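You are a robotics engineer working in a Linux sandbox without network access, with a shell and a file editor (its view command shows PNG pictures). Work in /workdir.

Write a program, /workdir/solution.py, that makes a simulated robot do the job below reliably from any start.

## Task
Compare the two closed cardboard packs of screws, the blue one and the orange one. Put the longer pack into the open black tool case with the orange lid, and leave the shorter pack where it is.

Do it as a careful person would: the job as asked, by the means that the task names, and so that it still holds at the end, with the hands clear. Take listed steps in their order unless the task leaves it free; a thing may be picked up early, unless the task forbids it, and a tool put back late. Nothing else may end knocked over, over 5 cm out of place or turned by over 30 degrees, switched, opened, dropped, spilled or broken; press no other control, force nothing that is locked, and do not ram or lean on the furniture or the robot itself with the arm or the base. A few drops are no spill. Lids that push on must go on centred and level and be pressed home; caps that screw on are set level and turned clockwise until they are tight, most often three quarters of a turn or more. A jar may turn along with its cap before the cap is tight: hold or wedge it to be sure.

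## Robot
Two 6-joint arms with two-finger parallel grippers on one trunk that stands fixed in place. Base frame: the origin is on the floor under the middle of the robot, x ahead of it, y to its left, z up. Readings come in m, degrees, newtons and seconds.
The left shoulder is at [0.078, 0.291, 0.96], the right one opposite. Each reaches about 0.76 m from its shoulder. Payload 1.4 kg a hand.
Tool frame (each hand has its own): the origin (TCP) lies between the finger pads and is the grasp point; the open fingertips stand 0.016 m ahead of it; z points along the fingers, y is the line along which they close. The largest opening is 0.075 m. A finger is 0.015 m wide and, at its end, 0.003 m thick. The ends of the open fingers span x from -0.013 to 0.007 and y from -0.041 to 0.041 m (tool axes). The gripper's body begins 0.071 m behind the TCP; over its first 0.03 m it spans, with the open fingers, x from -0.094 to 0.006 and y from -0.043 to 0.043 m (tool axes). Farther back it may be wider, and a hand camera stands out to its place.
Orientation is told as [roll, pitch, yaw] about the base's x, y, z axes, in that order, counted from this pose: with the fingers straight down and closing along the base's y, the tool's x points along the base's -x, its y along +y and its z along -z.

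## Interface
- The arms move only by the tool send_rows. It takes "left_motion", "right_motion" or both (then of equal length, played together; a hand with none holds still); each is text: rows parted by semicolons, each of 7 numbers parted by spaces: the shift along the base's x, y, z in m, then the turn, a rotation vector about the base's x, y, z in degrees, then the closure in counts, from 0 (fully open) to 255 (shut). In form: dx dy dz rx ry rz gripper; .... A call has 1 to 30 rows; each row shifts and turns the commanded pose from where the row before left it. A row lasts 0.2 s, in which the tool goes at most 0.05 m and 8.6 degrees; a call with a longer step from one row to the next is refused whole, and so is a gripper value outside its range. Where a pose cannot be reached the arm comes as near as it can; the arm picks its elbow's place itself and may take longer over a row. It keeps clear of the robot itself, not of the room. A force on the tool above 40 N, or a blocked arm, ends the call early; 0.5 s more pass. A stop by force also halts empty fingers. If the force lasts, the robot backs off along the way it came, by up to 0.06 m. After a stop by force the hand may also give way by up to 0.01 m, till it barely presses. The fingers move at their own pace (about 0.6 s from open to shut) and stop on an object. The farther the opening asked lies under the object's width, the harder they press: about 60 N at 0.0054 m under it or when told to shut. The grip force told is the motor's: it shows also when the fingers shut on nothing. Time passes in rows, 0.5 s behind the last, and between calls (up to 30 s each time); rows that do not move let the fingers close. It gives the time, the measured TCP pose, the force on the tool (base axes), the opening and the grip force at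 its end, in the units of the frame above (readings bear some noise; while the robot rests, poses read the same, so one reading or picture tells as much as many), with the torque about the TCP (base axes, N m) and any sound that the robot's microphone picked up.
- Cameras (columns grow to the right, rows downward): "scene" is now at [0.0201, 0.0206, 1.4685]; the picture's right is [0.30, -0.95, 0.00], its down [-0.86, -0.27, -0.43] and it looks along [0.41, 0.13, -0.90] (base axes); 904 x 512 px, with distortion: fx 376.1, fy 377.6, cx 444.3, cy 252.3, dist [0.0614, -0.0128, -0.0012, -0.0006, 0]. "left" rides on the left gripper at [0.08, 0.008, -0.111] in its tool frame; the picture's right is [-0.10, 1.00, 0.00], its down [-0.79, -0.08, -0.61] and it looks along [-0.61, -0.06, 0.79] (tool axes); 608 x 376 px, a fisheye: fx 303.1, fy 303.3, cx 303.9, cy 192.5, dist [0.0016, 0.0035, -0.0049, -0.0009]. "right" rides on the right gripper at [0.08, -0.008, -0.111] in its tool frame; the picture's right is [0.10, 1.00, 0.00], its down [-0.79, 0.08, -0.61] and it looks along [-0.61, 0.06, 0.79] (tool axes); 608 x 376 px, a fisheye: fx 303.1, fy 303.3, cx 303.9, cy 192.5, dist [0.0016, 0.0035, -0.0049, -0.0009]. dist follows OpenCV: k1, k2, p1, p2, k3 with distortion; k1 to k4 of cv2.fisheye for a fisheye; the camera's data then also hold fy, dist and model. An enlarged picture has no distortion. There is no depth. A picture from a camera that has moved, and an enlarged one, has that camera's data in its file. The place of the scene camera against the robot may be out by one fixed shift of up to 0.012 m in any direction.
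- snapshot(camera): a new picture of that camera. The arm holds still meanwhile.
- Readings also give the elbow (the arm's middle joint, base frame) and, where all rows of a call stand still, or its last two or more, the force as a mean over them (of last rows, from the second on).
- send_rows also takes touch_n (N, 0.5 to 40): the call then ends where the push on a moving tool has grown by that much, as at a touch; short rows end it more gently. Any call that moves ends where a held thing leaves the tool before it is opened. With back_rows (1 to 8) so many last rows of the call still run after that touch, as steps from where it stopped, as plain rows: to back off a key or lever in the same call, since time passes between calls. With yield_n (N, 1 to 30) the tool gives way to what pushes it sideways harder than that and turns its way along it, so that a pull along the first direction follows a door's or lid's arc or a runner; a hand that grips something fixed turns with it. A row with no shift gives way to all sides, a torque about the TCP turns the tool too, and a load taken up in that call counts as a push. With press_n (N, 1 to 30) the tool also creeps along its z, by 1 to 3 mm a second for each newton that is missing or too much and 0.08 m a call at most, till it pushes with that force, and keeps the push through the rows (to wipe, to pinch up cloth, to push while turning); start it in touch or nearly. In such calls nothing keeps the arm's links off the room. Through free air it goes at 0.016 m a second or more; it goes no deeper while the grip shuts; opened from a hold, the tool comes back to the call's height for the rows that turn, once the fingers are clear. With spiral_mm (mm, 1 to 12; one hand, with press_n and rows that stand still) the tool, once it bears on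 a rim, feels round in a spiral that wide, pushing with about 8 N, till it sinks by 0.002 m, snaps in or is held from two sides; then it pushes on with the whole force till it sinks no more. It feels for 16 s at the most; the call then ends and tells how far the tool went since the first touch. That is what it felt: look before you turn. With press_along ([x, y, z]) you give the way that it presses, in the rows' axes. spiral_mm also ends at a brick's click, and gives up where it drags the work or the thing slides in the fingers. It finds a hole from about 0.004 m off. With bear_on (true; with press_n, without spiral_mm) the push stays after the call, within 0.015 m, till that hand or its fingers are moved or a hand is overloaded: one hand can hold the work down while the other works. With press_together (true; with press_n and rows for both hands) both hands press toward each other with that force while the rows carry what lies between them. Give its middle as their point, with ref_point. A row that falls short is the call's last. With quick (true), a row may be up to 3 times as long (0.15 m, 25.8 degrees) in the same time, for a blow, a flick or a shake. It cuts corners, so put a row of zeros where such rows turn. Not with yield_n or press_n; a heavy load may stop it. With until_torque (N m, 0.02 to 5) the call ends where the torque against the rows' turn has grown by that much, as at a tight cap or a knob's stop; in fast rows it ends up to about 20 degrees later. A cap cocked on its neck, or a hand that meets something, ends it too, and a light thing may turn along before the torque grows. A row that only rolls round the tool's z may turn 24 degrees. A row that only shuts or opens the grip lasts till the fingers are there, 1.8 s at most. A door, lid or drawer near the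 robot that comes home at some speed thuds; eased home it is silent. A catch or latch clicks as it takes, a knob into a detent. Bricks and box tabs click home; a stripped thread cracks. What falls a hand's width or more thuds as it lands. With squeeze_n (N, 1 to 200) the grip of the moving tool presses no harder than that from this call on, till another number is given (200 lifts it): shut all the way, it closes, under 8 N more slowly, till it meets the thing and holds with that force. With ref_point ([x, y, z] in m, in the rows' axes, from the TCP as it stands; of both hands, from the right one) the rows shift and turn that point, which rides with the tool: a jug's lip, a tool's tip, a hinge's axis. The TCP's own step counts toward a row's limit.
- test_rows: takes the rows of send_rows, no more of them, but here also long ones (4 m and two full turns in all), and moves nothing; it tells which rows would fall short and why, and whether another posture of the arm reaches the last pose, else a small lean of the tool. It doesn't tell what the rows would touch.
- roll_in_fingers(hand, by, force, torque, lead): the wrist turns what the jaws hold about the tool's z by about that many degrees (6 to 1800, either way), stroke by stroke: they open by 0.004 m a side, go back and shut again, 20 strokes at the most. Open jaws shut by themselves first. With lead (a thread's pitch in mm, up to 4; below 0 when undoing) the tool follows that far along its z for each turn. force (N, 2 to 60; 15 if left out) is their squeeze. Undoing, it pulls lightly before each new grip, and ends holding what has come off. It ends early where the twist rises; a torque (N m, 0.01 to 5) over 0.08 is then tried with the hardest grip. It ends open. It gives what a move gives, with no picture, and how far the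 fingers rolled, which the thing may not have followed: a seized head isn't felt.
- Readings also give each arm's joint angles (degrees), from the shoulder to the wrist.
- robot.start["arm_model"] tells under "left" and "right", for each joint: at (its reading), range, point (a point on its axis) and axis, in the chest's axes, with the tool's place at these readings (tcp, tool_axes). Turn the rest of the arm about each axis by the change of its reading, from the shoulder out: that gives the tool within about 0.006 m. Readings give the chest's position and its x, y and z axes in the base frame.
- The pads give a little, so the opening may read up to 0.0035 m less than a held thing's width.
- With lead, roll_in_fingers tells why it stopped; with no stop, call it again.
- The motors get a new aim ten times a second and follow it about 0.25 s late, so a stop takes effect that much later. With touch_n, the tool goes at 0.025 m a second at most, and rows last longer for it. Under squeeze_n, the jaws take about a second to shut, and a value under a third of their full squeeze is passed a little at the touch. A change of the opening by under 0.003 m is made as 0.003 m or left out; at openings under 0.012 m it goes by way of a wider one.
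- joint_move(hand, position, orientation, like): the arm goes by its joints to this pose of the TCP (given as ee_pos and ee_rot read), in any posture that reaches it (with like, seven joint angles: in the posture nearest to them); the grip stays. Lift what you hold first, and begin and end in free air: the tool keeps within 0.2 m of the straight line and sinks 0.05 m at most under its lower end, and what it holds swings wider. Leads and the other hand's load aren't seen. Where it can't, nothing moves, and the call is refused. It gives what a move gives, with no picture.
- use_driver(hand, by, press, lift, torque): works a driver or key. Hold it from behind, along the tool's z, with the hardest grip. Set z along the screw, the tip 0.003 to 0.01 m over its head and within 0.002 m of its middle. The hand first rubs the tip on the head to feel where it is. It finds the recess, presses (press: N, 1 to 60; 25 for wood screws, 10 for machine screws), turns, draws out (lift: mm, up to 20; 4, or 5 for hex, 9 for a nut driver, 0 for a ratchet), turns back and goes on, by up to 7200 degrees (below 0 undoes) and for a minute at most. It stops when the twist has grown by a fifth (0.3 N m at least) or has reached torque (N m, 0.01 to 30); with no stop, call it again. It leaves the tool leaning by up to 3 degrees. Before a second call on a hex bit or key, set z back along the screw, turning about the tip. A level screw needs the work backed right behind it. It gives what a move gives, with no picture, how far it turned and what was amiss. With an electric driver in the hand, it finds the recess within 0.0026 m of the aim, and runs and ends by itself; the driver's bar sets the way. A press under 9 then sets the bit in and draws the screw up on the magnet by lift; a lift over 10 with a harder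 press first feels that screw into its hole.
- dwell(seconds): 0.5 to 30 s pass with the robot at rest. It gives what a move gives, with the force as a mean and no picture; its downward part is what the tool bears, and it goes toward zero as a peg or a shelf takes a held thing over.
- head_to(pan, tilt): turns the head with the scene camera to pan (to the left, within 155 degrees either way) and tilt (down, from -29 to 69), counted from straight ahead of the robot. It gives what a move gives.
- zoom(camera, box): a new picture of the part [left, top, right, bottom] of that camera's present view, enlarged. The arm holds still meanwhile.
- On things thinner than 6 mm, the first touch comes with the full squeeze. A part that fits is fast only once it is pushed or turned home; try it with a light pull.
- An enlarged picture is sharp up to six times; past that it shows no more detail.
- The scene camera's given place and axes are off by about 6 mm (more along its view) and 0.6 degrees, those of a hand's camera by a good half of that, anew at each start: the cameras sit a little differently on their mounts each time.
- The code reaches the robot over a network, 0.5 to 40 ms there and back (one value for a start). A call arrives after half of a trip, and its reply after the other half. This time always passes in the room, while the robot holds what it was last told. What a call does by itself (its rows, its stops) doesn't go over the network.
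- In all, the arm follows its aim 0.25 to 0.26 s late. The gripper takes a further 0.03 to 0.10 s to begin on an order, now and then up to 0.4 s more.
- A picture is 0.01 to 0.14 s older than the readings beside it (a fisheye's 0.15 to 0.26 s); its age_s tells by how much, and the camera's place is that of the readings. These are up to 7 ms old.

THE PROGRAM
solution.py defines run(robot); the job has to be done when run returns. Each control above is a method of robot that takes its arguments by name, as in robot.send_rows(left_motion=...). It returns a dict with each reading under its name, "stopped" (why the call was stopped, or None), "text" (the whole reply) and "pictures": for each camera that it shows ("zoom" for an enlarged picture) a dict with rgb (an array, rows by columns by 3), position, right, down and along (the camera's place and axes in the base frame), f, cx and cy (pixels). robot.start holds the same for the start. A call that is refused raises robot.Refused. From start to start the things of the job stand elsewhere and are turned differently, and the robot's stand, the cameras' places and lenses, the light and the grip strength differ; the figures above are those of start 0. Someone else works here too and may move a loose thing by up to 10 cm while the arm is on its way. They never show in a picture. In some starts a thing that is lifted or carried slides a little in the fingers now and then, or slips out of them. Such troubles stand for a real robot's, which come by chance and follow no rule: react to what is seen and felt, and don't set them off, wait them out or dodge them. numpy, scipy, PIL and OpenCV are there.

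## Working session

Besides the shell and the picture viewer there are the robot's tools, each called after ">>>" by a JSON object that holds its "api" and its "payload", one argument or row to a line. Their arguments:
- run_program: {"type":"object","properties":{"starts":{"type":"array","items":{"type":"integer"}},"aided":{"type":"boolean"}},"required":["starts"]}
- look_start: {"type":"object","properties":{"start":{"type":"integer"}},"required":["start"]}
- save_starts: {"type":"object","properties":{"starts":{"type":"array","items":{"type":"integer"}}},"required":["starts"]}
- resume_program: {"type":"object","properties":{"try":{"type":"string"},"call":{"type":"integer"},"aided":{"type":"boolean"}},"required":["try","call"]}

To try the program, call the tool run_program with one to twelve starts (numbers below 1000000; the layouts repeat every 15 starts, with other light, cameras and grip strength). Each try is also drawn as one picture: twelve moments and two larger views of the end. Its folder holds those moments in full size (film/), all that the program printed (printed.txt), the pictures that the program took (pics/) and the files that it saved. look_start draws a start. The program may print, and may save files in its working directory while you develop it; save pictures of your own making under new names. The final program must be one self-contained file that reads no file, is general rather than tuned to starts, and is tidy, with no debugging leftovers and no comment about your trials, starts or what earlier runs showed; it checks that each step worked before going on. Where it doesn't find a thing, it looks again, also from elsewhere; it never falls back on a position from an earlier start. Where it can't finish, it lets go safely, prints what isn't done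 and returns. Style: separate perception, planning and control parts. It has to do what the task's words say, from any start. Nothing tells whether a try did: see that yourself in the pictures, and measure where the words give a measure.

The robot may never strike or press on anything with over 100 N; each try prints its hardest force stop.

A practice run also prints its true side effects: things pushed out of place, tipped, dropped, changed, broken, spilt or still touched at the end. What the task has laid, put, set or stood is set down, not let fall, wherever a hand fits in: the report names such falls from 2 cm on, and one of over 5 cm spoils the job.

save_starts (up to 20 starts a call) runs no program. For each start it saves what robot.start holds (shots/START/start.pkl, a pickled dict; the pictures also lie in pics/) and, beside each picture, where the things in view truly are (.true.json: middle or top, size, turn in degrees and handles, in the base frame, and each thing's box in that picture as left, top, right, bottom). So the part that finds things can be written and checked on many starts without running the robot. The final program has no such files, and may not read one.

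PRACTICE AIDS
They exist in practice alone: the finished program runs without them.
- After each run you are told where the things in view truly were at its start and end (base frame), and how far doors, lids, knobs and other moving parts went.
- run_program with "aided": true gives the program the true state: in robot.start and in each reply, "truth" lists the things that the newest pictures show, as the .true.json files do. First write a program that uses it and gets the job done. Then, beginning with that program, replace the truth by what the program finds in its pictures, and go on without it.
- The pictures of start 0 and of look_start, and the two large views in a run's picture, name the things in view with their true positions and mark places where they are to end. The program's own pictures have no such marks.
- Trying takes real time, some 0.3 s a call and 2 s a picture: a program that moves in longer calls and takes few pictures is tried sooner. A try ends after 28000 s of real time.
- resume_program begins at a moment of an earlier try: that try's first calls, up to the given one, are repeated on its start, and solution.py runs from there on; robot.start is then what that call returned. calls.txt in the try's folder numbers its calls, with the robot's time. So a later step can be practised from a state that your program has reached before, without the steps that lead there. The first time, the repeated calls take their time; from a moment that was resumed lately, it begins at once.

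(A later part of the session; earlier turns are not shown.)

View /tmp/v.png

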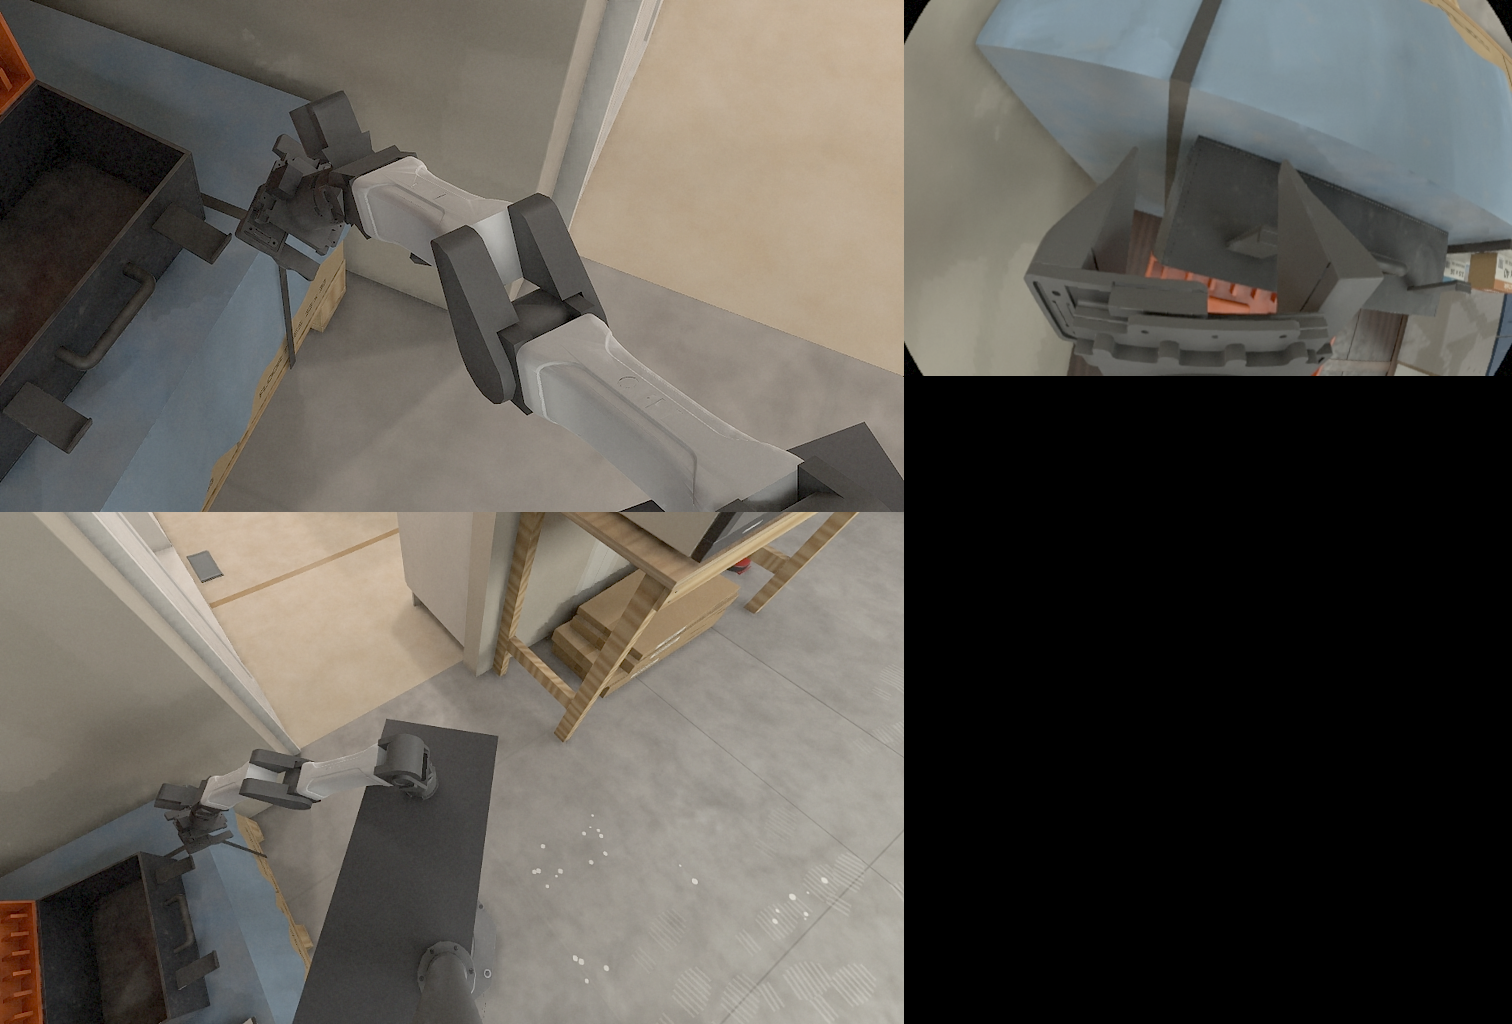

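```bash
cd /workdir && ls parts dev && wc -l parts/* && cat dev/build.sh && cat parts/10_geometry.py parts/20_kinematics.py
```

```text
dev:
build.sh
camlib.py
data.py
dbg.py
exp5.py
exp6.py
exp7.py
explore1.py
explore2.py
explore3.py
explore4.py
feas.py
fingers.py
fric.py
handerr.py
handpics.py
kin.py
p0.py
rec.py
t_plan.py
t_plan2.py
truth.py

parts:
10_geometry.py
20_kinematics.py
30_perception.py
40_planning.py
50_control.py
60_job.py
  184 parts/10_geometry.py
   65 parts/20_kinematics.py
  598 parts/30_perception.py
  305 parts/40_planning.py
  198 parts/50_control.py
  335 parts/60_job.py
 1685 total
cd /workdir
if [ "$1" = final ]; then cat parts/*.py > solution.py; else cat parts/*.py dev/rec.py > solution.py; fi
(cd /tmp && python -c "import runpy;runpy.run_path('/workdir/solution.py')") && wc -l solution.py
"""Put the longer of two screw packs into the open tool case.

Parts: geometry, perception, planning, control, and the job that ties them together.
Lengths are in metres, joint angles in degrees and all other angles in radians.
"""
import itertools
from contextlib import suppress
from dataclasses import dataclass, replace

import cv2
import numpy as np
from scipy.optimize import differential_evolution
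from scipy.spatial.transform import Rotation

# ======================================================================================
# Geometry
# ======================================================================================

UP = np.array([0.0, 0.0, 1.0])
FINGERS_DOWN = np.diag([-1.0, 1.0, -1.0])
SIGNS = np.array(list(itertools.product((-1.0, 1.0), repeat=3)))


def turn(axis, angle):
    """Rotation matrices about a coordinate axis, for one angle or an array of them."""
    angle = np.asarray(angle, float)
    i, j = (axis + 1) % 3, (axis + 2) % 3
    m = np.zeros(angle.shape + (3, 3))
    m[..., axis, axis] = 1.0
    m[..., i, i] = m[..., j, j] = np.cos(angle)
    m[..., j, i] = np.sin(angle)
    m[..., i, j] = -np.sin(angle)
    return m


def transposed(m):
    return np.swapaxes(m, -1, -2)


def angle_between(a, b):
    return Rotation.from_matrix(a @ transposed(b)).magnitude()


def best_of(merit, bounds, rounds=120, crowd=240):
    """The values within bounds with the highest merit, which is asked for many candidates at a time."""
    found = differential_evolution(lambda x: -merit(*x), bounds, strategy="randtobest1bin", maxiter=rounds,
                                   popsize=crowd // len(bounds), recombination=0.9, tol=0.0, atol=2e-5,
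                                   polish=False, vectorized=True, updating="deferred", seed=0)
    return found.x


@dataclass(frozen=True)
class Pose:
    """A rigid transform, or an array of them."""
    p: np.ndarray
    R: np.ndarray

    def __matmul__(self, other):
        return Pose(self.p + (self.R @ other.p[..., None])[..., 0], self.R @ other.R)

    def __getitem__(self, index):
        return Pose(self.p[index], self.R[index])

    def inverse(self):
        back = transposed(self.R)
        return Pose(-(back @ self.p[..., None])[..., 0], back)

    def apply(self, points):
        return self.p[..., None, :] + points @ transposed(self.R)

    def shifted(self, by):
        return Pose(self.p + by, self.R)

    def nudged(self, shift, rotvec):
        """Shifted, and turned about its own origin, both in the base's axes."""
        return Pose(self.p + shift, Rotation.from_rotvec(rotvec).as_matrix() @ self.R)


def offset(x, y, z):
    return Pose(np.array([x, y, z], float), np.eye(3))


def stacked(poses):
    return Pose(np.stack([pose.p for pose in poses]), np.stack([pose.R for pose in poses]))


def level_pose(position, yaw):
    return Pose(np.asarray(position, float), turn(2, yaw))


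def heading_of(pose):
    return np.arctan2(pose.R[1, 0], pose.R[0, 0])


@dataclass(frozen=True)
class Box:
    pose: Pose
    half: np.ndarray

    @property
    def centre(self):
        return self.pose.p

    def corners(self):
        return self.pose.apply(SIGNS * self.half)

    def local(self, points):
        return (points - self.pose.p) @ self.pose.R

    def distance(self, points):
        """Signed distance of points from the surface."""
        d = np.abs(self.local(points)) - self.half
        return np.linalg.norm(np.maximum(d, 0.0), axis=-1) + np.minimum(d.max(-1), 0.0)

    def hides(self, eye, points):
        """Which points the box hides from the eye."""
        start = self.local(eye)
        ray = self.local(points) - start + 1e-12
        a, b = (-self.half - start) / ray, (self.half - start) / ray
        enter, leave = np.minimum(a, b).max(-1), np.maximum(a, b).min(-1)
        return (enter < leave) & (enter < 1.0) & (leave > 0.0)

    def grown(self, by):
        return Box(self.pose, self.half + by)


def lowest(pose, half):
    """The height of the lowest corner of a box at these poses."""
    return pose.p[..., 2] - np.abs(pose.R[..., 2, :]) @ half


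def foot(box):
    return np.array([*box.centre[:2], lowest(box.pose, box.half)])


def block(frame, low, high):
    """The box between two corners given in a frame."""
    low, high = np.array(low, float), np.array(high, float)
    return Box(frame @ offset(*(low + high) / 2), (high - low) / 2)


@dataclass(frozen=True)
class Case:
    """The tool case. Its frame lies under the middle of the body, with y toward the hinge."""
    pose: Pose

    HALF_X, HALF_Y, HEIGHT, WALL = 0.2, 0.11, 0.13, 0.006
    LID_THICKNESS, LID_ANGLE = 0.043, np.radians(100.0)

    @property
    def table_z(self):
        return self.pose.p[2]

    def table(self):
        return block(self.pose, (-2, -2, -1), (2, 2, 0))

    def body(self):
        return block(self.pose, (-self.HALF_X, -self.HALF_Y, 0), (self.HALF_X, self.HALF_Y, self.HEIGHT))

    def hollow(self):
        x, y = self.HALF_X - self.WALL, self.HALF_Y - self.WALL
        return block(self.pose, (-x, -y, self.WALL), (x, y, self.HEIGHT))

    def lid(self):
        hinge = self.pose @ Pose(np.array([0, self.HALF_Y - 0.001, self.HEIGHT + 0.001]), turn(0, -self.LID_ANGLE))
        return block(hinge, (-self.HALF_X, -2 * self.HALF_Y, 0), (self.HALF_X, 0, self.LID_THICKNESS))

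    def fittings(self):
        """The two open catches and the handle on the front."""
        y = -self.HALF_Y
        return [block(self.pose, (x - 0.022, y - 0.08, 0.072), (x + 0.022, y, 0.106)) for x in (-0.128, 0.128)] + [
            block(self.pose, (-0.07, y - 0.05, 0.055), (0.07, y, 0.095))]

    def shell(self):
        """The four walls and the lid."""
        x, y, z, t = self.HALF_X, self.HALF_Y, self.HEIGHT, self.WALL
        walls = [((-x, -y, 0), (t - x, y, z)), ((x - t, -y, 0), (x, y, z)),
                 ((-x, -y, 0), (x, t - y, z)), ((-x, y - t, 0), (x, y, z))]
        return [block(self.pose, *wall) for wall in walls] + [self.lid()]

    def solids(self):
        return self.shell() + self.fittings()


# --------------------------------------------------------------------------------------
# The arms. Joints, from the shoulder out: swing, shoulder, elbow, wrist pitch, wrist yaw, roll.

SIDE = {"left": 1.0, "right": -1.0}
OTHER = {"left": "right", "right": "left"}
JOINT_LOW = np.array([-75.0, -40.0, 14.0, -88.0, 2.0, -118.0])
JOINT_HIGH = np.array([75.0, 118.0, 175.0, 88.0, 178.0, 118.0])
STRAIGHTEST = 23.5      # an arm that is led to its full stretch moves unpredictably
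STIFFNESS = np.radians([80.0, 80.0, 80.0, 10.0, 10.0, 10.0])    # N m for each degree that a joint trails its command
FRICTION = np.array([0.18, 0.82, 0.2, 0.2, 0.28, 0.27])         # degrees that a joint trails by friction
SHOULDER_OUT, UPPER_ARM, WRIST = 0.02, 0.264, 0.074
FOREARM = np.array([-0.06, 0.0, 0.245])
HAND = np.array([0.044, 0.0, 0.1663])
FULL_OPENING = 0.075


def arm_base(hand):
    return np.array([0.06, 0.3 * SIDE[hand], 0.96])


def links(hand, joints):
    """The frames of upper arm, forearm, wrist and tool."""
    q, side = np.radians(joints), SIDE[hand]
    swing = turn(2, -side * q[..., 0])
    upper = Pose(arm_base(hand) + SHOULDER_OUT * swing[..., 0], swing @ turn(1, q[..., 1]))
    fore = upper @ Pose(UPPER_ARM * UP, turn(1, q[..., 2]))
    wrist = fore @ Pose(FOREARM, turn(1, q[..., 3]))
    roll = wrist @ Pose(WRIST * UP, turn(0, side * (np.pi / 2 - q[..., 4])) @ turn(2, -side * q[..., 5]))
    return upper, fore, wrist, roll @ offset(*HAND)


def tool_pose(hand, joints):
    return links(hand, joints)[3]


def give(hand, joints):
    """The degrees by which the joints have to be led for each newton that hangs on the tool."""
    heights = tool_pose(hand, joints[..., None, :] + 0.1 * np.eye(7, 6)).p[..., 2]
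    return (heights[..., :6] - heights[..., 6:]) / np.radians(0.1) / STIFFNESS


def solve_joints(hand, tool):
    """The joints for tool poses, and by how much the arm could stretch farther (below 0: out of reach)."""
    side = SIDE[hand]
    point = tool.p - tool.R @ HAND - arm_base(hand)
    swing = np.arctan2(point[..., 1], point[..., 0])
    m = turn(2, -swing) @ tool.R
    pitch = np.arctan2(m[..., 0, 2], m[..., 2, 2]) % (2 * np.pi)
    yaw = np.arcsin(np.clip(-m[..., 1, 2], -1.0, 1.0))
    roll = np.arctan2(m[..., 1, 0], m[..., 1, 1])
    out = np.hypot(point[..., 0], point[..., 1]) - SHOULDER_OUT - WRIST * np.sin(pitch)
    up = point[..., 2] - WRIST * np.cos(pitch)
    span, fore = np.hypot(out, up), np.linalg.norm(FOREARM)
    bend = np.arccos(np.clip((span ** 2 - UPPER_ARM ** 2 - fore ** 2) / (2 * UPPER_ARM * fore), -1.0, 1.0))
    shoulder = np.arctan2(out, up) - np.arctan2(fore * np.sin(bend), UPPER_ARM + fore * np.cos(bend))
    elbow = bend + np.arctan2(-FOREARM[0], FOREARM[2])
    q = [-side * swing, shoulder, elbow, pitch - shoulder - elbow, np.pi / 2 - side * yaw, -side * roll]
    return unlocked(np.degrees(np.stack(q, -1))), UPPER_ARM + fore - span


def unlocked(joints):
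    """The joints with a stretched elbow bent a little, which leaves the tool all but where it was."""
    return joints + np.maximum(STRAIGHTEST - joints[..., 2:3], 0.0) * [0.0, -0.49, 1.0, -0.51, 0.0, 0.0]
```

```bash
cd /workdir && cat parts/30_perception.py
```

```text
# ======================================================================================
# Perception
# ======================================================================================

COLOURS = ("blue", "orange")
MOST_MOVED = 0.12   # how far someone may have moved a thing

# Weights on the logarithms of red, green and blue that tell a thing from its surroundings.
REDNESS = np.array([1.0, -1.0, 0.0])
DARKNESS = np.array([-0.25, -0.35, -0.4])
DARK_LEVEL = 12.0
LID_REDNESS = 0.78

# The open fingers' outline as a hand's camera sees it: the rear edge, the outer edge and the tip (tool frame).
FINGER_LINES = (((-0.006, 0.0375, 0.0174), (-0.0338, 0.0375, -0.022), 14),
                ((0.005, 0.0411, 0.0174), (0.006, 0.0428, 0.0), 6),
                ((0.006, 0.0428, 0.0), (0.006, 0.0484, -0.02), 6),
                ((0.006, 0.0484, -0.02), (0.006, 0.0571, -0.04), 6),
                ((0.005, 0.0375, 0.0174), (0.005, 0.0411, 0.0174), 3))

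# A rough idea of a pack, only to begin the search with: its half sizes and its top's height over the table.
PACK_GUESS, PACK_TOP_GUESS = np.array([0.046, 0.03, 0.027]), 0.07

# Points on three faces of a box, in halves of its size.
FACE_POINTS = np.array([np.roll([1.0, a, b], k) for k in range(3)
                        for a, b in itertools.product(np.linspace(-0.92, 0.92, 7), repeat=2)])


@dataclass(frozen=True)
class Sighting:
    """A pack as a picture shows it, the shares of its edges and of its faces that bear it out, and its rank."""
    pack: Box
    support: float
    share: float
    merit: float

    @property
    def likely(self):
        return self.support > 0.5 and self.share > 0.25

    @property
    def sure(self):
        return self.support > 0.7 and self.share > 0.6


class View:
    """A picture with its camera."""

    def __init__(self, picture):
        self.rgb = picture["rgb"]
        self.camera = Pose(np.array(picture["position"], float), Rotation.from_matrix(
            np.column_stack([picture["right"], picture["down"], picture["along"]])).as_matrix())
        self.focal = np.array([picture["f"], picture.get("fy", picture["f"])], float)
        self.middle = np.array([picture["cx"], picture["cy"]], float)
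        self.fisheye = picture.get("model") == "fisheye"
        self.dist = np.array(picture.get("dist", np.zeros(5)), float)
        self.height, self.width = self.rgb.shape[:2]
        levels = self.rgb.astype(np.float32)
        self.log = np.log(cv2.GaussianBlur(levels, (0, 0), 0.9) + DARK_LEVEL)
        smooth = np.log(cv2.GaussianBlur(levels, (0, 0), 1.3) + 3.0)
        self.red, self.blue = smooth[..., 0] - smooth[..., 1], smooth[..., 2] - smooth[..., 1]
        self.usable = np.zeros((self.height, self.width), np.uint8)
        self.usable[2:-2, 2:-2] = 1
        if self.fisheye:
            rows, columns = np.indices(self.usable.shape)
            self.usable[np.hypot(columns - self.middle[0], rows - self.middle[1]) > 0.52 * self.width] = 0

    @property
    def eye(self):
        return self.camera.p

    def ignore_hand(self, tool, opening):
        """Leaves out the part of a hand's picture that the hand itself fills."""
        tip = [(0.006, 0.0, 0.018), (-0.007, 0.0, 0.018), (0.006, 0.004, 0.018)]
        root = [(0.006, 0.0, -0.07), (-0.065, 0.0, -0.07), (-0.046, 0.0, -0.04),
                (0.006, 0.021, -0.04), (0.006, 0.027, -0.052), (0.006, 0.027, -0.07)]
        parts = [(np.array(tip + root) + [0, opening / 2, 0]) * [1, side, 1] for side in (-1, 1)]
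        parts.append(block(offset(0, 0, 0), (-0.094, -0.045, -0.11), (0.006, 0.045, -0.052)).corners())
        for part in parts:
            self.usable[widened(self.silhouette(tool.apply(part)), 5)] = 0

    def ignore_box(self, box):
        self.usable[widened(self.silhouette(box.corners()), 8)] = 0

    def ignore_balls(self, centres, radii):
        for centre, radius in zip(centres, radii):
            pixel = tuple(int(value) for value in np.clip(self.project(centre), -3000, 3000))
            cv2.circle(self.usable, pixel, int((radius + 0.015) / self.pixel_size(centre)), 0, -1)

    def project(self, points):
        x, y, z = np.moveaxis((points - self.camera.p) @ self.camera.R, -1, 0)
        k = self.dist
        if self.fisheye:
            r = np.hypot(x, y) + 1e-12
            t = np.minimum(np.arctan2(r, z), 1.5)
            scale = t * (1 + k[0] * t ** 2 + k[1] * t ** 4 + k[2] * t ** 6 + k[3] * t ** 8) / r
            a, b = x * scale, y * scale
        else:
            a, b = x / np.maximum(z, 1e-3), y / np.maximum(z, 1e-3)
            r2 = np.minimum(a * a + b * b, 3.0)
            scale = 1 + k[0] * r2 + k[1] * r2 ** 2 + k[4] * r2 ** 3
            a, b = (a * scale + 2 * k[2] * a * b + k[3] * (r2 + 2 * a * a),
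                    b * scale + k[2] * (r2 + 2 * b * b) + 2 * k[3] * a * b)
        return np.stack([a, b], -1) * self.focal + self.middle

    def rays(self, pixels):
        plain = ((np.asarray(pixels, float) - self.middle) / self.focal).reshape(-1, 1, 2)
        undistort = cv2.fisheye.undistortPoints if self.fisheye else cv2.undistortPoints
        flat = undistort(plain, np.eye(3), self.dist).reshape(-1, 2)
        rays = np.column_stack([flat, np.ones(len(flat))]) @ self.camera.R.T
        return rays / np.linalg.norm(rays, axis=1, keepdims=True)

    def at_height(self, pixels, z):
        """Where the pixels' rays come down to a height."""
        rays = self.rays(pixels)
        return self.eye + rays * ((z - self.eye[2]) / np.minimum(rays[:, 2], -0.02))[:, None]

    def outline(self, points):
        """The outline in the picture of the points' convex hull."""
        if self.fisheye:
            points = np.linspace(points[:, None], points[None], 7).reshape(-1, 3)
        return cv2.convexHull(np.clip(self.project(points), -3000, 3000).astype(np.float32))[:, 0]

    def silhouette(self, points):
        mask = np.zeros((self.height, self.width), np.uint8)
        return cv2.fillConvexPoly(mask, np.round(self.outline(points) * 8).astype(np.int32), 1, shift=3)

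    def sample(self, image, pixels, interpolation=cv2.INTER_LINEAR):
        flat = pixels.reshape(pixels.shape[0], -1, 2).astype(np.float32)
        values = cv2.remap(image, flat, None, interpolation)
        return values.reshape(pixels.shape[:-1] + image.shape[2:])

    def shows(self, points):
        return self.sample(self.usable, self.project(points), cv2.INTER_NEAREST) > 0

    def pixel_size(self, point):
        return np.linalg.norm(point - self.eye) / self.focal[0]


def widened(mask, pixels):
    return cv2.dilate(mask.astype(np.uint8), np.ones((2 * pixels + 1, 2 * pixels + 1), np.uint8)) > 0


def blobs(mask, least):
    """The pixels (column, row) of each connected patch of a mask, the largest first."""
    mask = cv2.morphologyEx(mask.astype(np.uint8), cv2.MORPH_OPEN, np.ones((3, 3), np.uint8))
    _, labels, stats, _ = cv2.connectedComponentsWithStats(mask)
    order = [i for i in 1 + np.argsort(-stats[1:, cv2.CC_STAT_AREA]) if stats[i, cv2.CC_STAT_AREA] >= least]
    return [np.argwhere(labels == i)[:, ::-1] for i in order]


def camera_offset(view, tool):
    """How far a hand's camera sits from its given place (tool axes), told by where it sees the open fingers."""
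    points, along = [], []
    for (a, b, count), side in itertools.product(FINGER_LINES, (-1, 1)):
        a, b = np.array(a) * [1, side, 1], np.array(b) * [1, side, 1]
        points.append(a + np.outer((np.arange(count) + 0.5) / count, b - a))
        along.append(np.tile(b - a, (count, 1)))
    points, along = np.vstack(points), np.vstack(along)
    tangent = view.project(tool.apply(points + 0.01 * along)) - view.project(tool.apply(points))
    tangent /= np.linalg.norm(tangent, axis=1, keepdims=True)
    across, down = cv2.Sobel(view.log, cv2.CV_32F, 1, 0), cv2.Sobel(view.log, cv2.CV_32F, 0, 1)
    grid = np.array(list(itertools.product(range(-5, 6), repeat=3)), float)
    best = np.zeros(3)
    for step in (0.0018, 0.0004):
        shifts = best + step * grid
        pixels = view.project(tool.apply(points - shifts[:, None]))
        contrast = view.sample(across, pixels) * tangent[:, 1:] - view.sample(down, pixels) * tangent[:, :1]
        best = shifts[np.argmax(np.sqrt(np.linalg.norm(contrast, axis=-1)).mean(1))]
    return best


def edge_marks(view, box, outline_only):
    """Points along the box's edges that face the camera: places (in halves of the box), the edges' directions
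    and the directions that lead away from the box."""
    eye = box.local(view.eye)
    spacing = 6 * view.pixel_size(box.centre)
    places, along, away = [np.zeros((0, 3))], [np.zeros((0, 3))], [np.zeros((0, 3))]
    for k, (si, sj) in itertools.product(range(3), itertools.product((-1, 1), repeat=2)):
        i, j = (k + 1) % 3, (k + 2) % 3
        facing = int(si * eye[i] > box.half[i]) + int(sj * eye[j] > box.half[j])
        if facing == 0 or (facing == 2 and outline_only):
            continue
        count = int(np.clip(2 * box.half[k] / spacing, 4, 30))
        corner = si * np.eye(3)[i] + sj * np.eye(3)[j]
        places.append(corner + np.outer(np.linspace(-0.9, 0.9, count), np.eye(3)[k]))
        along.append(np.tile(np.eye(3)[k], (count, 1)))
        away.append(np.tile(corner, (count, 1)))
    return np.vstack(places), np.vstack(along) @ box.pose.R.T, np.vstack(away) @ box.pose.R.T


def match_edges(view, box, feature, occluders, reach):
    """Looks across the box's edges for the picture's edges, up to reach pixels away.

    With a feature, only the outline is sought, as a drop in that feature; without one, any edge in colour.
    Gives the marks' places on the box, the pixels found, the normals in the picture and the edges' strengths.
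    """
    places, along, away = edge_marks(view, box, outline_only=feature is not None)
    points = box.pose.apply(places * box.half)
    keep = view.shows(points) if len(points) else np.zeros(0, bool)
    for occluder in occluders:
        keep &= ~occluder.hides(view.eye, points)
    places, points, along, away = places[keep], points[keep], along[keep], away[keep]
    if len(points) == 0:
        return places, np.zeros((0, 2)), np.zeros((0, 2)), np.zeros(0)
    pixels = view.project(points)
    tangent = view.project(points + 1e-3 * along) - pixels
    tangent /= np.linalg.norm(tangent, axis=1, keepdims=True) + 1e-9
    normal = tangent[:, ::-1] * [1, -1]
    normal *= np.sign(((view.project(points + 1e-3 * away) - pixels) * normal).sum(1, keepdims=True) + 1e-12)
    steps = np.arange(-np.ceil(reach) - 2, np.ceil(reach) + 3)
    grid = (pixels[:, None, None] + steps[None, :, None, None] * normal[:, None, None]
            + np.arange(-3, 4)[None, None, :, None] * tangent[:, None, None])
    profile = view.sample(view.log, grid).mean(2)
    valid = view.sample(view.usable, grid[:, :, 3], cv2.INTER_NEAREST) > 0
    change = profile[:, :-2] - profile[:, 2:]
    if feature is None:
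        grey = change.mean(-1, keepdims=True)
        strength = np.sqrt(0.5 * grey[..., 0] ** 2 + 2.0 * ((change - grey) ** 2).sum(-1))
    else:
        strength = change @ feature
    before, here, after = strength[:, :-2], strength[:, 1:-1], strength[:, 2:]
    peaks = np.where((here >= before) & (here > after) & valid[:, 2:-2], np.maximum(here, 0.0), 0.0)
    best = np.argmax(peaks * np.exp(-(steps[2:-2] / reach) ** 2), axis=1)
    rows = np.arange(len(best))
    a, b, c = before[rows, best], here[rows, best], after[rows, best]
    shift = steps[2:-2][best] + np.clip(0.5 * (a - c) / np.minimum(a - 2 * b + c, -1e-6), -0.5, 0.5)
    return places, pixels + shift[:, None] * normal, normal, peaks[rows, best]


def fit_edges(view, shape, spread, reaches, occluders=(), start=None):
    """Fits a model of boxes to the picture's edges.

    shape(x) gives the model as (box, feature) pairs; spread tells how far from zero each part of x may be expected.
    Gives x and the share of the visible edges that the picture bears out.
    """
    spread = np.asarray(spread, float)
    x = np.zeros(len(spread)) if start is None else np.array(start, float)
    support = 0.0
    for reach in reaches:
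        parts = shape(x)
        matches = [match_edges(view, box, feature, [b.grown(-0.002) for b, _ in parts if b is not box]
                               + list(occluders), reach) for box, feature in parts]
        found, normal, strength = (np.concatenate([m[i] for m in matches]) for i in (1, 2, 3))
        if len(strength) < 12:
            return x, 0.0

        def misses(values):
            points = [box.pose.apply(m[0] * box.half) for (box, _), m in zip(shape(values), matches)]
            return ((view.project(np.vstack(points)) - found) * normal).sum(1)

        miss = misses(x)
        slopes = np.column_stack([(misses(x + d) - miss) / 0.01 for d in np.diag(0.01 * spread)])
        trust = np.clip((strength - 0.02) / 0.15, 0.0, 1.0)
        scale, step = max(0.3 * reach, 0.6), np.zeros(len(x))
        for _ in range(6):
            weight = trust / (1 + ((miss + slopes @ step) / scale) ** 2) ** 2 / (3 * scale) ** 2
            step = np.linalg.solve(slopes.T @ (slopes * weight[:, None]) + np.eye(len(x)),
                                   -slopes.T @ (weight * miss) - x / spread)
        x = x + step * spread
        support = float(np.mean((strength > 0.05) & (np.abs(misses(x)) < 1.5)))
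    return x, support


def narrowing(first, last=3.0):
    """Search distances in pixels, from coarse to fine."""
    return list(np.geomspace(max(first, last), last, 7)) + [last]


def overlap(outline, other):
    shared, _ = cv2.intersectConvexConvex(outline, other)
    return shared / (cv2.contourArea(outline) + cv2.contourArea(other) - shared + 1e-9)


def case_parts(case):
    return [(case.body(), DARKNESS), (case.lid(), REDNESS)]


def refit_case(view, case, spread=0.03, height_spread=0.03, occluders=()):
    """The case's pose from its edges, near a guess, and the share of its edges that bear it out."""
    def moved(x):
        return Case(case.pose.nudged(x[:3], x[3] * UP))

    x, support = fit_edges(view, lambda x: case_parts(moved(x)), [spread, spread, height_spread, 3 * spread],
                           narrowing(0.8 * spread / view.pixel_size(case.body().centre)),
                           case.fittings() + list(occluders))
    return moved(x), support


def guess_cases(view):
    """The likeliest poses of the case by its orange lid, with every heading tried."""
    orange = (view.red > 0.58) & (view.blue < -0.22) & (view.usable > 0)
    patches = blobs(cv2.morphologyEx(orange.astype(np.uint8), cv2.MORPH_CLOSE, np.ones((5, 5), np.uint8)), 150)
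    if not patches:
        return []
    lid = max(patches, key=lambda p: (view.red[p[:, 1], p[:, 0]] - 0.58).sum())
    hull = cv2.convexHull(lid.astype(np.float32))[:, 0]
    ray = view.rays(lid.mean(0))[0]
    brightness = view.log.mean(-1)
    guesses = []
    for yaw in np.radians(np.arange(0, 360, 5)):
        lid_offset, distance = Case(level_pose(np.zeros(3), yaw)).lid().centre, 1.0
        for _ in range(4):
            case = Case(level_pose(view.eye + distance * ray - lid_offset, yaw))
            outline = view.outline(case.lid().corners())
            distance *= np.sqrt(cv2.contourArea(outline) / cv2.contourArea(hull))
        body = (view.silhouette(case.body().corners()) > 0) & ~orange
        if body.any():
            guesses.append((overlap(outline, hull) - 0.25 * brightness[body].mean(), case))
    return [case for _, case in sorted(guesses, key=lambda guess: -guess[0])[:4]]


def find_case(view, last=None):
    """Finds the case by its lid, or round the place where it last stood; or None."""
    fits = [refit_case(view, case, 0.05, 0.06) for case in guess_cases(view)]
    if last is not None:
        case, support = refit_case(view, last, 0.01, 0.005)
        if support > 0.7:
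            return case
        fits.append((case, support + 0.1))
        for x, y in itertools.product((-0.06, 0.0, 0.06), repeat=2):
            fits.append(refit_case(view, Case(last.pose.shifted([x, y, 0.0])), 0.04, 0.005))
    case, support = max(fits, key=lambda fit: fit[1], default=(None, 0.0))
    return case if support > 0.5 else None


def upright(box):
    """The same box with its z as near upward as can be and its x along the longer of the other sides."""
    z = int(np.argmax(np.abs(box.pose.R[2])))
    x, y = sorted({0, 1, 2} - {z}, key=lambda k: -box.half[k])
    up, ahead = box.pose.R[:, z] * np.sign(box.pose.R[2, z]), box.pose.R[:, x]
    return Box(Pose(box.centre, np.column_stack([ahead, np.cross(up, ahead), up])), box.half[[x, y, z]])


def paint(view, colour):
    """The pixels that have a pack's printed colour."""
    if colour == "blue":
        return (view.red < -0.32) & (view.blue > 0.0) & (view.blue < 0.42)
    return (view.red > 0.35) & (view.blue < -0.3)


def free_pixels(view, boxes):
    """The usable pixels that show none of these boxes."""
    free = view.usable > 0
    for box in boxes:
        free &= view.silhouette(box.grown(0.008).corners()) == 0
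    return free


def refit_pack(view, pack, shift, lean, yaw, size=1e-5, occluders=(), reach=0.012):
    """A pack's box from its edges, near a guess. The spreads tell how far each may differ from the guess."""
    def moved(x):
        return Box(pack.pose.nudged(x[:3] - x[8] * UP, x[3:6]), pack.half + x[6:])

    spread = np.concatenate([np.broadcast_to(shift, 3), [lean, lean, yaw], np.broadcast_to(size, 3)])
    x, support = fit_edges(view, lambda x: [(moved(x), None)], spread,
                           narrowing(reach / view.pixel_size(pack.centre), 2.5), occluders)
    return moved(x), support


def painted_tops(view, colour, case):
    """Middle, heading and sides of each patch that could be the printed top of a pack on the case's table."""
    tops, height = [], case.table_z + PACK_TOP_GUESS
    for patch in blobs(paint(view, colour) & free_pixels(view, [case.lid()]), 30)[:8]:
        middle, sides, angle = cv2.minAreaRect(view.at_height(patch, height)[:, :2].astype(np.float32))
        if 0.05 < max(sides) < 0.17 and 0.03 < min(sides) < 0.11:
            yaw = np.radians(angle if sides[0] > sides[1] else angle + 90)
            tops.append((np.array([*middle, height]), yaw, max(sides), min(sides)))
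    return tops


def measure_pack(view, colour, case):
    """Finds a pack that lies with its printed top up and in full view, and measures it."""
    best, best_support = None, 0.6
    for middle, yaw, length, width in painted_tops(view, colour, case):
        half = np.array([length / 2, *PACK_GUESS[1:]])
        for side in (0, -1, 1):
            # The colour runs a little way down the labelled side, so the top may lie off the patch's middle.
            guess = Box(level_pose(middle, yaw) @ offset(0, side * (width / 2 - half[1]), -half[2]), half)
            pack, support = refit_pack(view, guess, (0.01, 0.01, 1e-4), 0.04 if view.fisheye else 1e-3, 0.15,
                                       (0.008, 0.0015, 0.002), [case.lid()], reach=0.006)
            if support > best_support and view.shows(pack.corners()[1::2]).all():
                best, best_support = pack, support
    return best


def card(view):
    """The pixels that have the colour of bare cardboard."""
    return (view.red > 0.1) & (view.red < 0.4) & (view.blue < -0.27) & (view.log.mean(-1) > np.log(35.0))


def colour_odds(view, colour, ignored=()):
    """Two maps that tell how a pixel speaks for (+1) or against (-1) this pack's print and its bare card."""
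    telling = free_pixels(view, ignored) & (view.red < LID_REDNESS)
    odds = (2.0 * np.dstack([paint(view, colour), card(view)]) - 1.0) * telling[..., None]
    return cv2.GaussianBlur(odds.astype(np.float32), (0, 0), 1.5)


def colour_gain(view, odds, poses, half, hiding=()):
    """How many square degrees of the picture's colours packs at these poses explain, and how many they would fill.

    The ends are of bare card; a long face is printed, bare, or bears a label, which tells nothing.
    """
    eye = poses.inverse().apply(view.eye[None])
    facing = np.sign(eye)
    points = poses.apply(FACE_POINTS * facing * half)
    values = view.sample(odds, view.project(points))
    for box in hiding:
        values[box.hides(view.eye, points)] = 0.0
    printed, bare = np.moveaxis(values.reshape(len(points), 3, -1, 2).mean(2), -1, 0)
    faces = np.where(half == half.max(), bare, np.maximum(np.maximum(printed, bare), 0.0))
    distance = np.linalg.norm(eye - np.eye(3) * facing * half, axis=-1)
    areas = np.maximum(np.abs(eye[:, 0]) - half, 0.0) * 4 * half.prod() / half / distance ** 3 * np.degrees(1) ** 2
    return (areas * faces).sum(-1), areas.sum(-1)


def judge_pack(view, odds, pack, hiding=()):
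    """The colour gain of one pack, and the share that this is of its size in the picture."""
    gain, area = colour_gain(view, odds, stacked([pack.pose]), pack.half, hiding)
    return gain[0], gain[0] / (area[0] + 1e-9)


def seek_pack(view, odds, half, middle, hiding):
    """The pose near a point, about level and with any heading, in which a resting pack best explains the colours."""
    ray = (middle - view.eye) / max(view.eye[2] - middle[2], 0.3 * np.linalg.norm(middle - view.eye))

    def poses(x, y, foot, yaw, roll, pitch):
        axes = turn(2, yaw) @ turn(1, pitch) @ turn(0, roll)
        raised = foot + np.abs(axes[..., 2, :]) @ half - half[2]
        return Pose(middle + np.stack([x, y, 0 * x], -1) - np.multiply.outer(raised, ray), axes)

    def merit(*x):
        gain, area = colour_gain(view, odds, poses(*x), half, hiding)
        return gain - 0.5 * area * (x[4] ** 2 + x[5] ** 2)

    bounds = [(-0.05, 0.05)] * 2 + [(-0.014, 0.014), (-2.0, 2.0)] + [(-0.35, 0.35)] * 2
    return Box(poses(*best_of(merit, bounds, rounds=50, crowd=90)), half)


def locate_pack(view, colour, last, case, other, radius):
    """Sights a pack of known size within a radius of where it last was, on whichever side it lies now; or None."""
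    hiding = case.shell() + [other]
    odds = colour_odds(view, colour, [case.lid(), other])

    def judged(guess, shift, lean):
        reach = min(0.006, 8 * view.pixel_size(guess.centre))
        pack, support = refit_pack(view, guess, shift, lean, 0.1, occluders=hiding, reach=reach)
        gain, share = judge_pack(view, odds, pack, hiding)
        return Sighting(upright(pack), support, share, gain * (0.5 + support))

    sightings = [judged(last, 0.004, 0.02)]
    if radius > 0 and not sightings[0].sure:
        lying = np.sort(last.half)[::-1]
        for patch in blobs(widened(odds.max(-1) > 0.5, 1), 0.0005 / view.pixel_size(last.centre) ** 2)[:10]:
            for half in (lying, np.roll(lying, -1)):
                middle = view.at_height(patch.mean(0), case.table_z + 0.01 + half[2])[0]
                if np.linalg.norm(middle - last.centre) < radius + 0.04:
                    sightings.append(judged(seek_pack(view, odds, half, middle, hiding), (0.008, 0.008, 0.004), 0.1))
    return max((sighting for sighting in sightings if sighting.likely), key=lambda s: s.merit, default=None)


def register(view, tool, case, packs, spread):
    """Brings a hand's picture and the known things into agreement.

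    The things may shift together, and the hand may be turned about its TCP, by about spread (metres, radians).
    Gives the common shift, the hand's turn, the case and the packs, or None if the picture bears nothing out.
    """
    colours = list(packs)
    spreads = np.array([spread[0]] * 3 + [spread[1]] * 3 + [0.003] * 3 + [0.008] + [0.003] * 3 * len(colours))

    def as_seen(pose, twist):
        return tool @ tool.nudged(np.zeros(3), twist).inverse() @ pose

    def things(x):
        return (Case(case.pose.nudged(x[:3] + x[6:9], x[9] * UP)),
                {c: Box(packs[c].pose.shifted(x[:3] + x[10 + 3 * i:13 + 3 * i]), packs[c].half)
                 for i, c in enumerate(colours)})

    def shape(x):
        new_case, new_packs = things(x)
        return (case_parts(Case(as_seen(new_case.pose, x[3:6])))
                + [(Box(as_seen(pack.pose, x[3:6]), pack.half), None) for pack in new_packs.values()])

    def start_from(chosen):
        def merit(*x):
            x, total = np.stack(x, -1), 0.0
            for c in chosen:
                gain, area = colour_gain(view, odds[c], as_seen(packs[c].pose.shifted(x[:, :3]), x[:, 3:]), packs[c].half)
                total += gain / area.mean()
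            return total - 0.005 * ((x / spreads[:6]) ** 2).sum(-1)

        x = best_of(merit, [(-3 * s, 3 * s) for s in spreads[:6]], rounds=30, crowd=60)
        return np.concatenate([x, np.zeros(len(spreads) - 6)])

    odds = {c: colour_odds(view, c, [case.lid()]) for c in colours if view.shows(packs[c].corners()).sum() >= 3}
    groups = [group for size in (1, 2) for group in itertools.combinations(odds, size)]
    reach = view.focal[0] * (spread[1] + spread[0] / 0.3)
    trials = [(None, 0.35 * reach), (None, 0.8 * reach)] + [(start_from(group), 0.25 * reach) for group in groups]
    fits = [fit_edges(view, shape, spreads, narrowing(first), case.fittings(), start) for start, first in trials]
    x, support = max(fits, key=lambda fit: fit[1] - 0.005 * np.sum((fit[0] / spreads) ** 2))
    return (x[:3], x[3:6], *things(x)) if support > 0.45 else None


def held_pack(view, colour, tool, pack):
    """Where a pack lies in the fingers: it can only slide between the pads and turn about their line."""
    odds = colour_odds(view, colour)

    def poses(ahead, sunk, turned):
        return tool @ Pose(np.stack([ahead, 0 * ahead, sunk], -1), turn(1, turned)) @ tool.inverse() @ pack.pose

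    def merit(*x):
        gain, area = colour_gain(view, odds, poses(*x), pack.half)
        return gain - area * (20 * (x[0] ** 2 + x[1] ** 2) + 0.05 * x[2] ** 2)

    rough = poses(*best_of(merit, [(-0.03, 0.03), (-0.03, 0.03), (-1.0, 1.0)], rounds=25, crowd=45))

    def moved(x):
        return Box(rough.nudged(tool.R @ x[:3], tool.R @ x[3:]), pack.half)

    x, support = fit_edges(view, lambda x: [(moved(x), None)], [0.004, 0.002, 0.004, 0.02, 0.08, 0.02], narrowing(8.0))
    return moved(x) if support > 0.4 and judge_pack(view, odds, moved(x))[1] > 0.3 else None


class Scene:
    """What is known of the case and the packs."""

    def __init__(self):
        self.case, self.packs = None, {}
        self.colour = None          # that of the longer pack
        self.home = None            # the spot that it first lay on
        self.fresh = False          # whether its place was seen, not guessed

    @property
    def pack(self):
        return self.packs[self.colour]

    @property
    def other_colour(self):
        return COLOURS[1 - COLOURS.index(self.colour)]

    @property
    def other(self):
        return self.packs[self.other_colour]

    def resting(self, carrying):
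        return {colour: pack for colour, pack in self.packs.items() if not (carrying and colour == self.colour)}

    def obstacles(self, carrying):
        if self.case is None:
            return []
        return self.case.solids() + [self.case.table()] + list(self.resting(carrying).values())

    def in_case(self):
        """Whether the longer pack lies between the case's walls and below its rim."""
        hollow = self.case.hollow()
        between = np.abs(hollow.local(self.pack.centre))[:2] < hollow.half[:2]
        return between.all() and self.pack.corners()[:, 2].max() < self.case.table_z + Case.HEIGHT + 0.005

    def measure(self, view, colour):
        pack = measure_pack(view, colour, self.case)
        if pack is not None:
            self.packs.setdefault(colour, pack)

    def compare(self):
        self.colour = max(COLOURS, key=lambda colour: self.packs[colour].half[0])
        self.home, self.fresh = foot(self.pack), True

    def align(self, view, tool, spread, carrying):
        """Moves the things to where a hand's picture shows them. Gives their shift and the hand's turn, or None."""
        fit = register(view, tool, self.case, self.resting(carrying), spread)
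        if fit is None:
            return None
        shift, twist, self.case, packs = fit
        self.packs.update(packs)
        if self.home is not None:
            self.home = self.home + shift
        return shift, twist

    def relocate(self, view, radius):
        """Finds the packs again, the longer one within a radius. Tells whether that one was found."""
        top = self.other.corners()[1::2]
        hidden = any(box.hides(view.eye, top).any() for box in self.case.shell() + [self.pack])
        if view.shows(top).all() and not hidden:
            other = locate_pack(view, self.other_colour, self.other, self.case, self.pack, MOST_MOVED)
            if other is not None and other.sure:
                self.packs[self.other_colour] = other.pack
        found = locate_pack(view, self.colour, self.pack, self.case, self.other, radius)
        if found is not None:
            self.packs[self.colour] = found.pack
        self.fresh = found is not None
        return self.fresh

    def note_release(self, pack, height):
        """The pack has left the fingers at this pose, and is expected to lie level on a height."""
        pack = upright(pack)
        place = [*pack.centre[:2], height + pack.half[2]]
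        self.packs[self.colour] = Box(level_pose(place, heading_of(pack.pose)), pack.half)
        self.fresh = False
```

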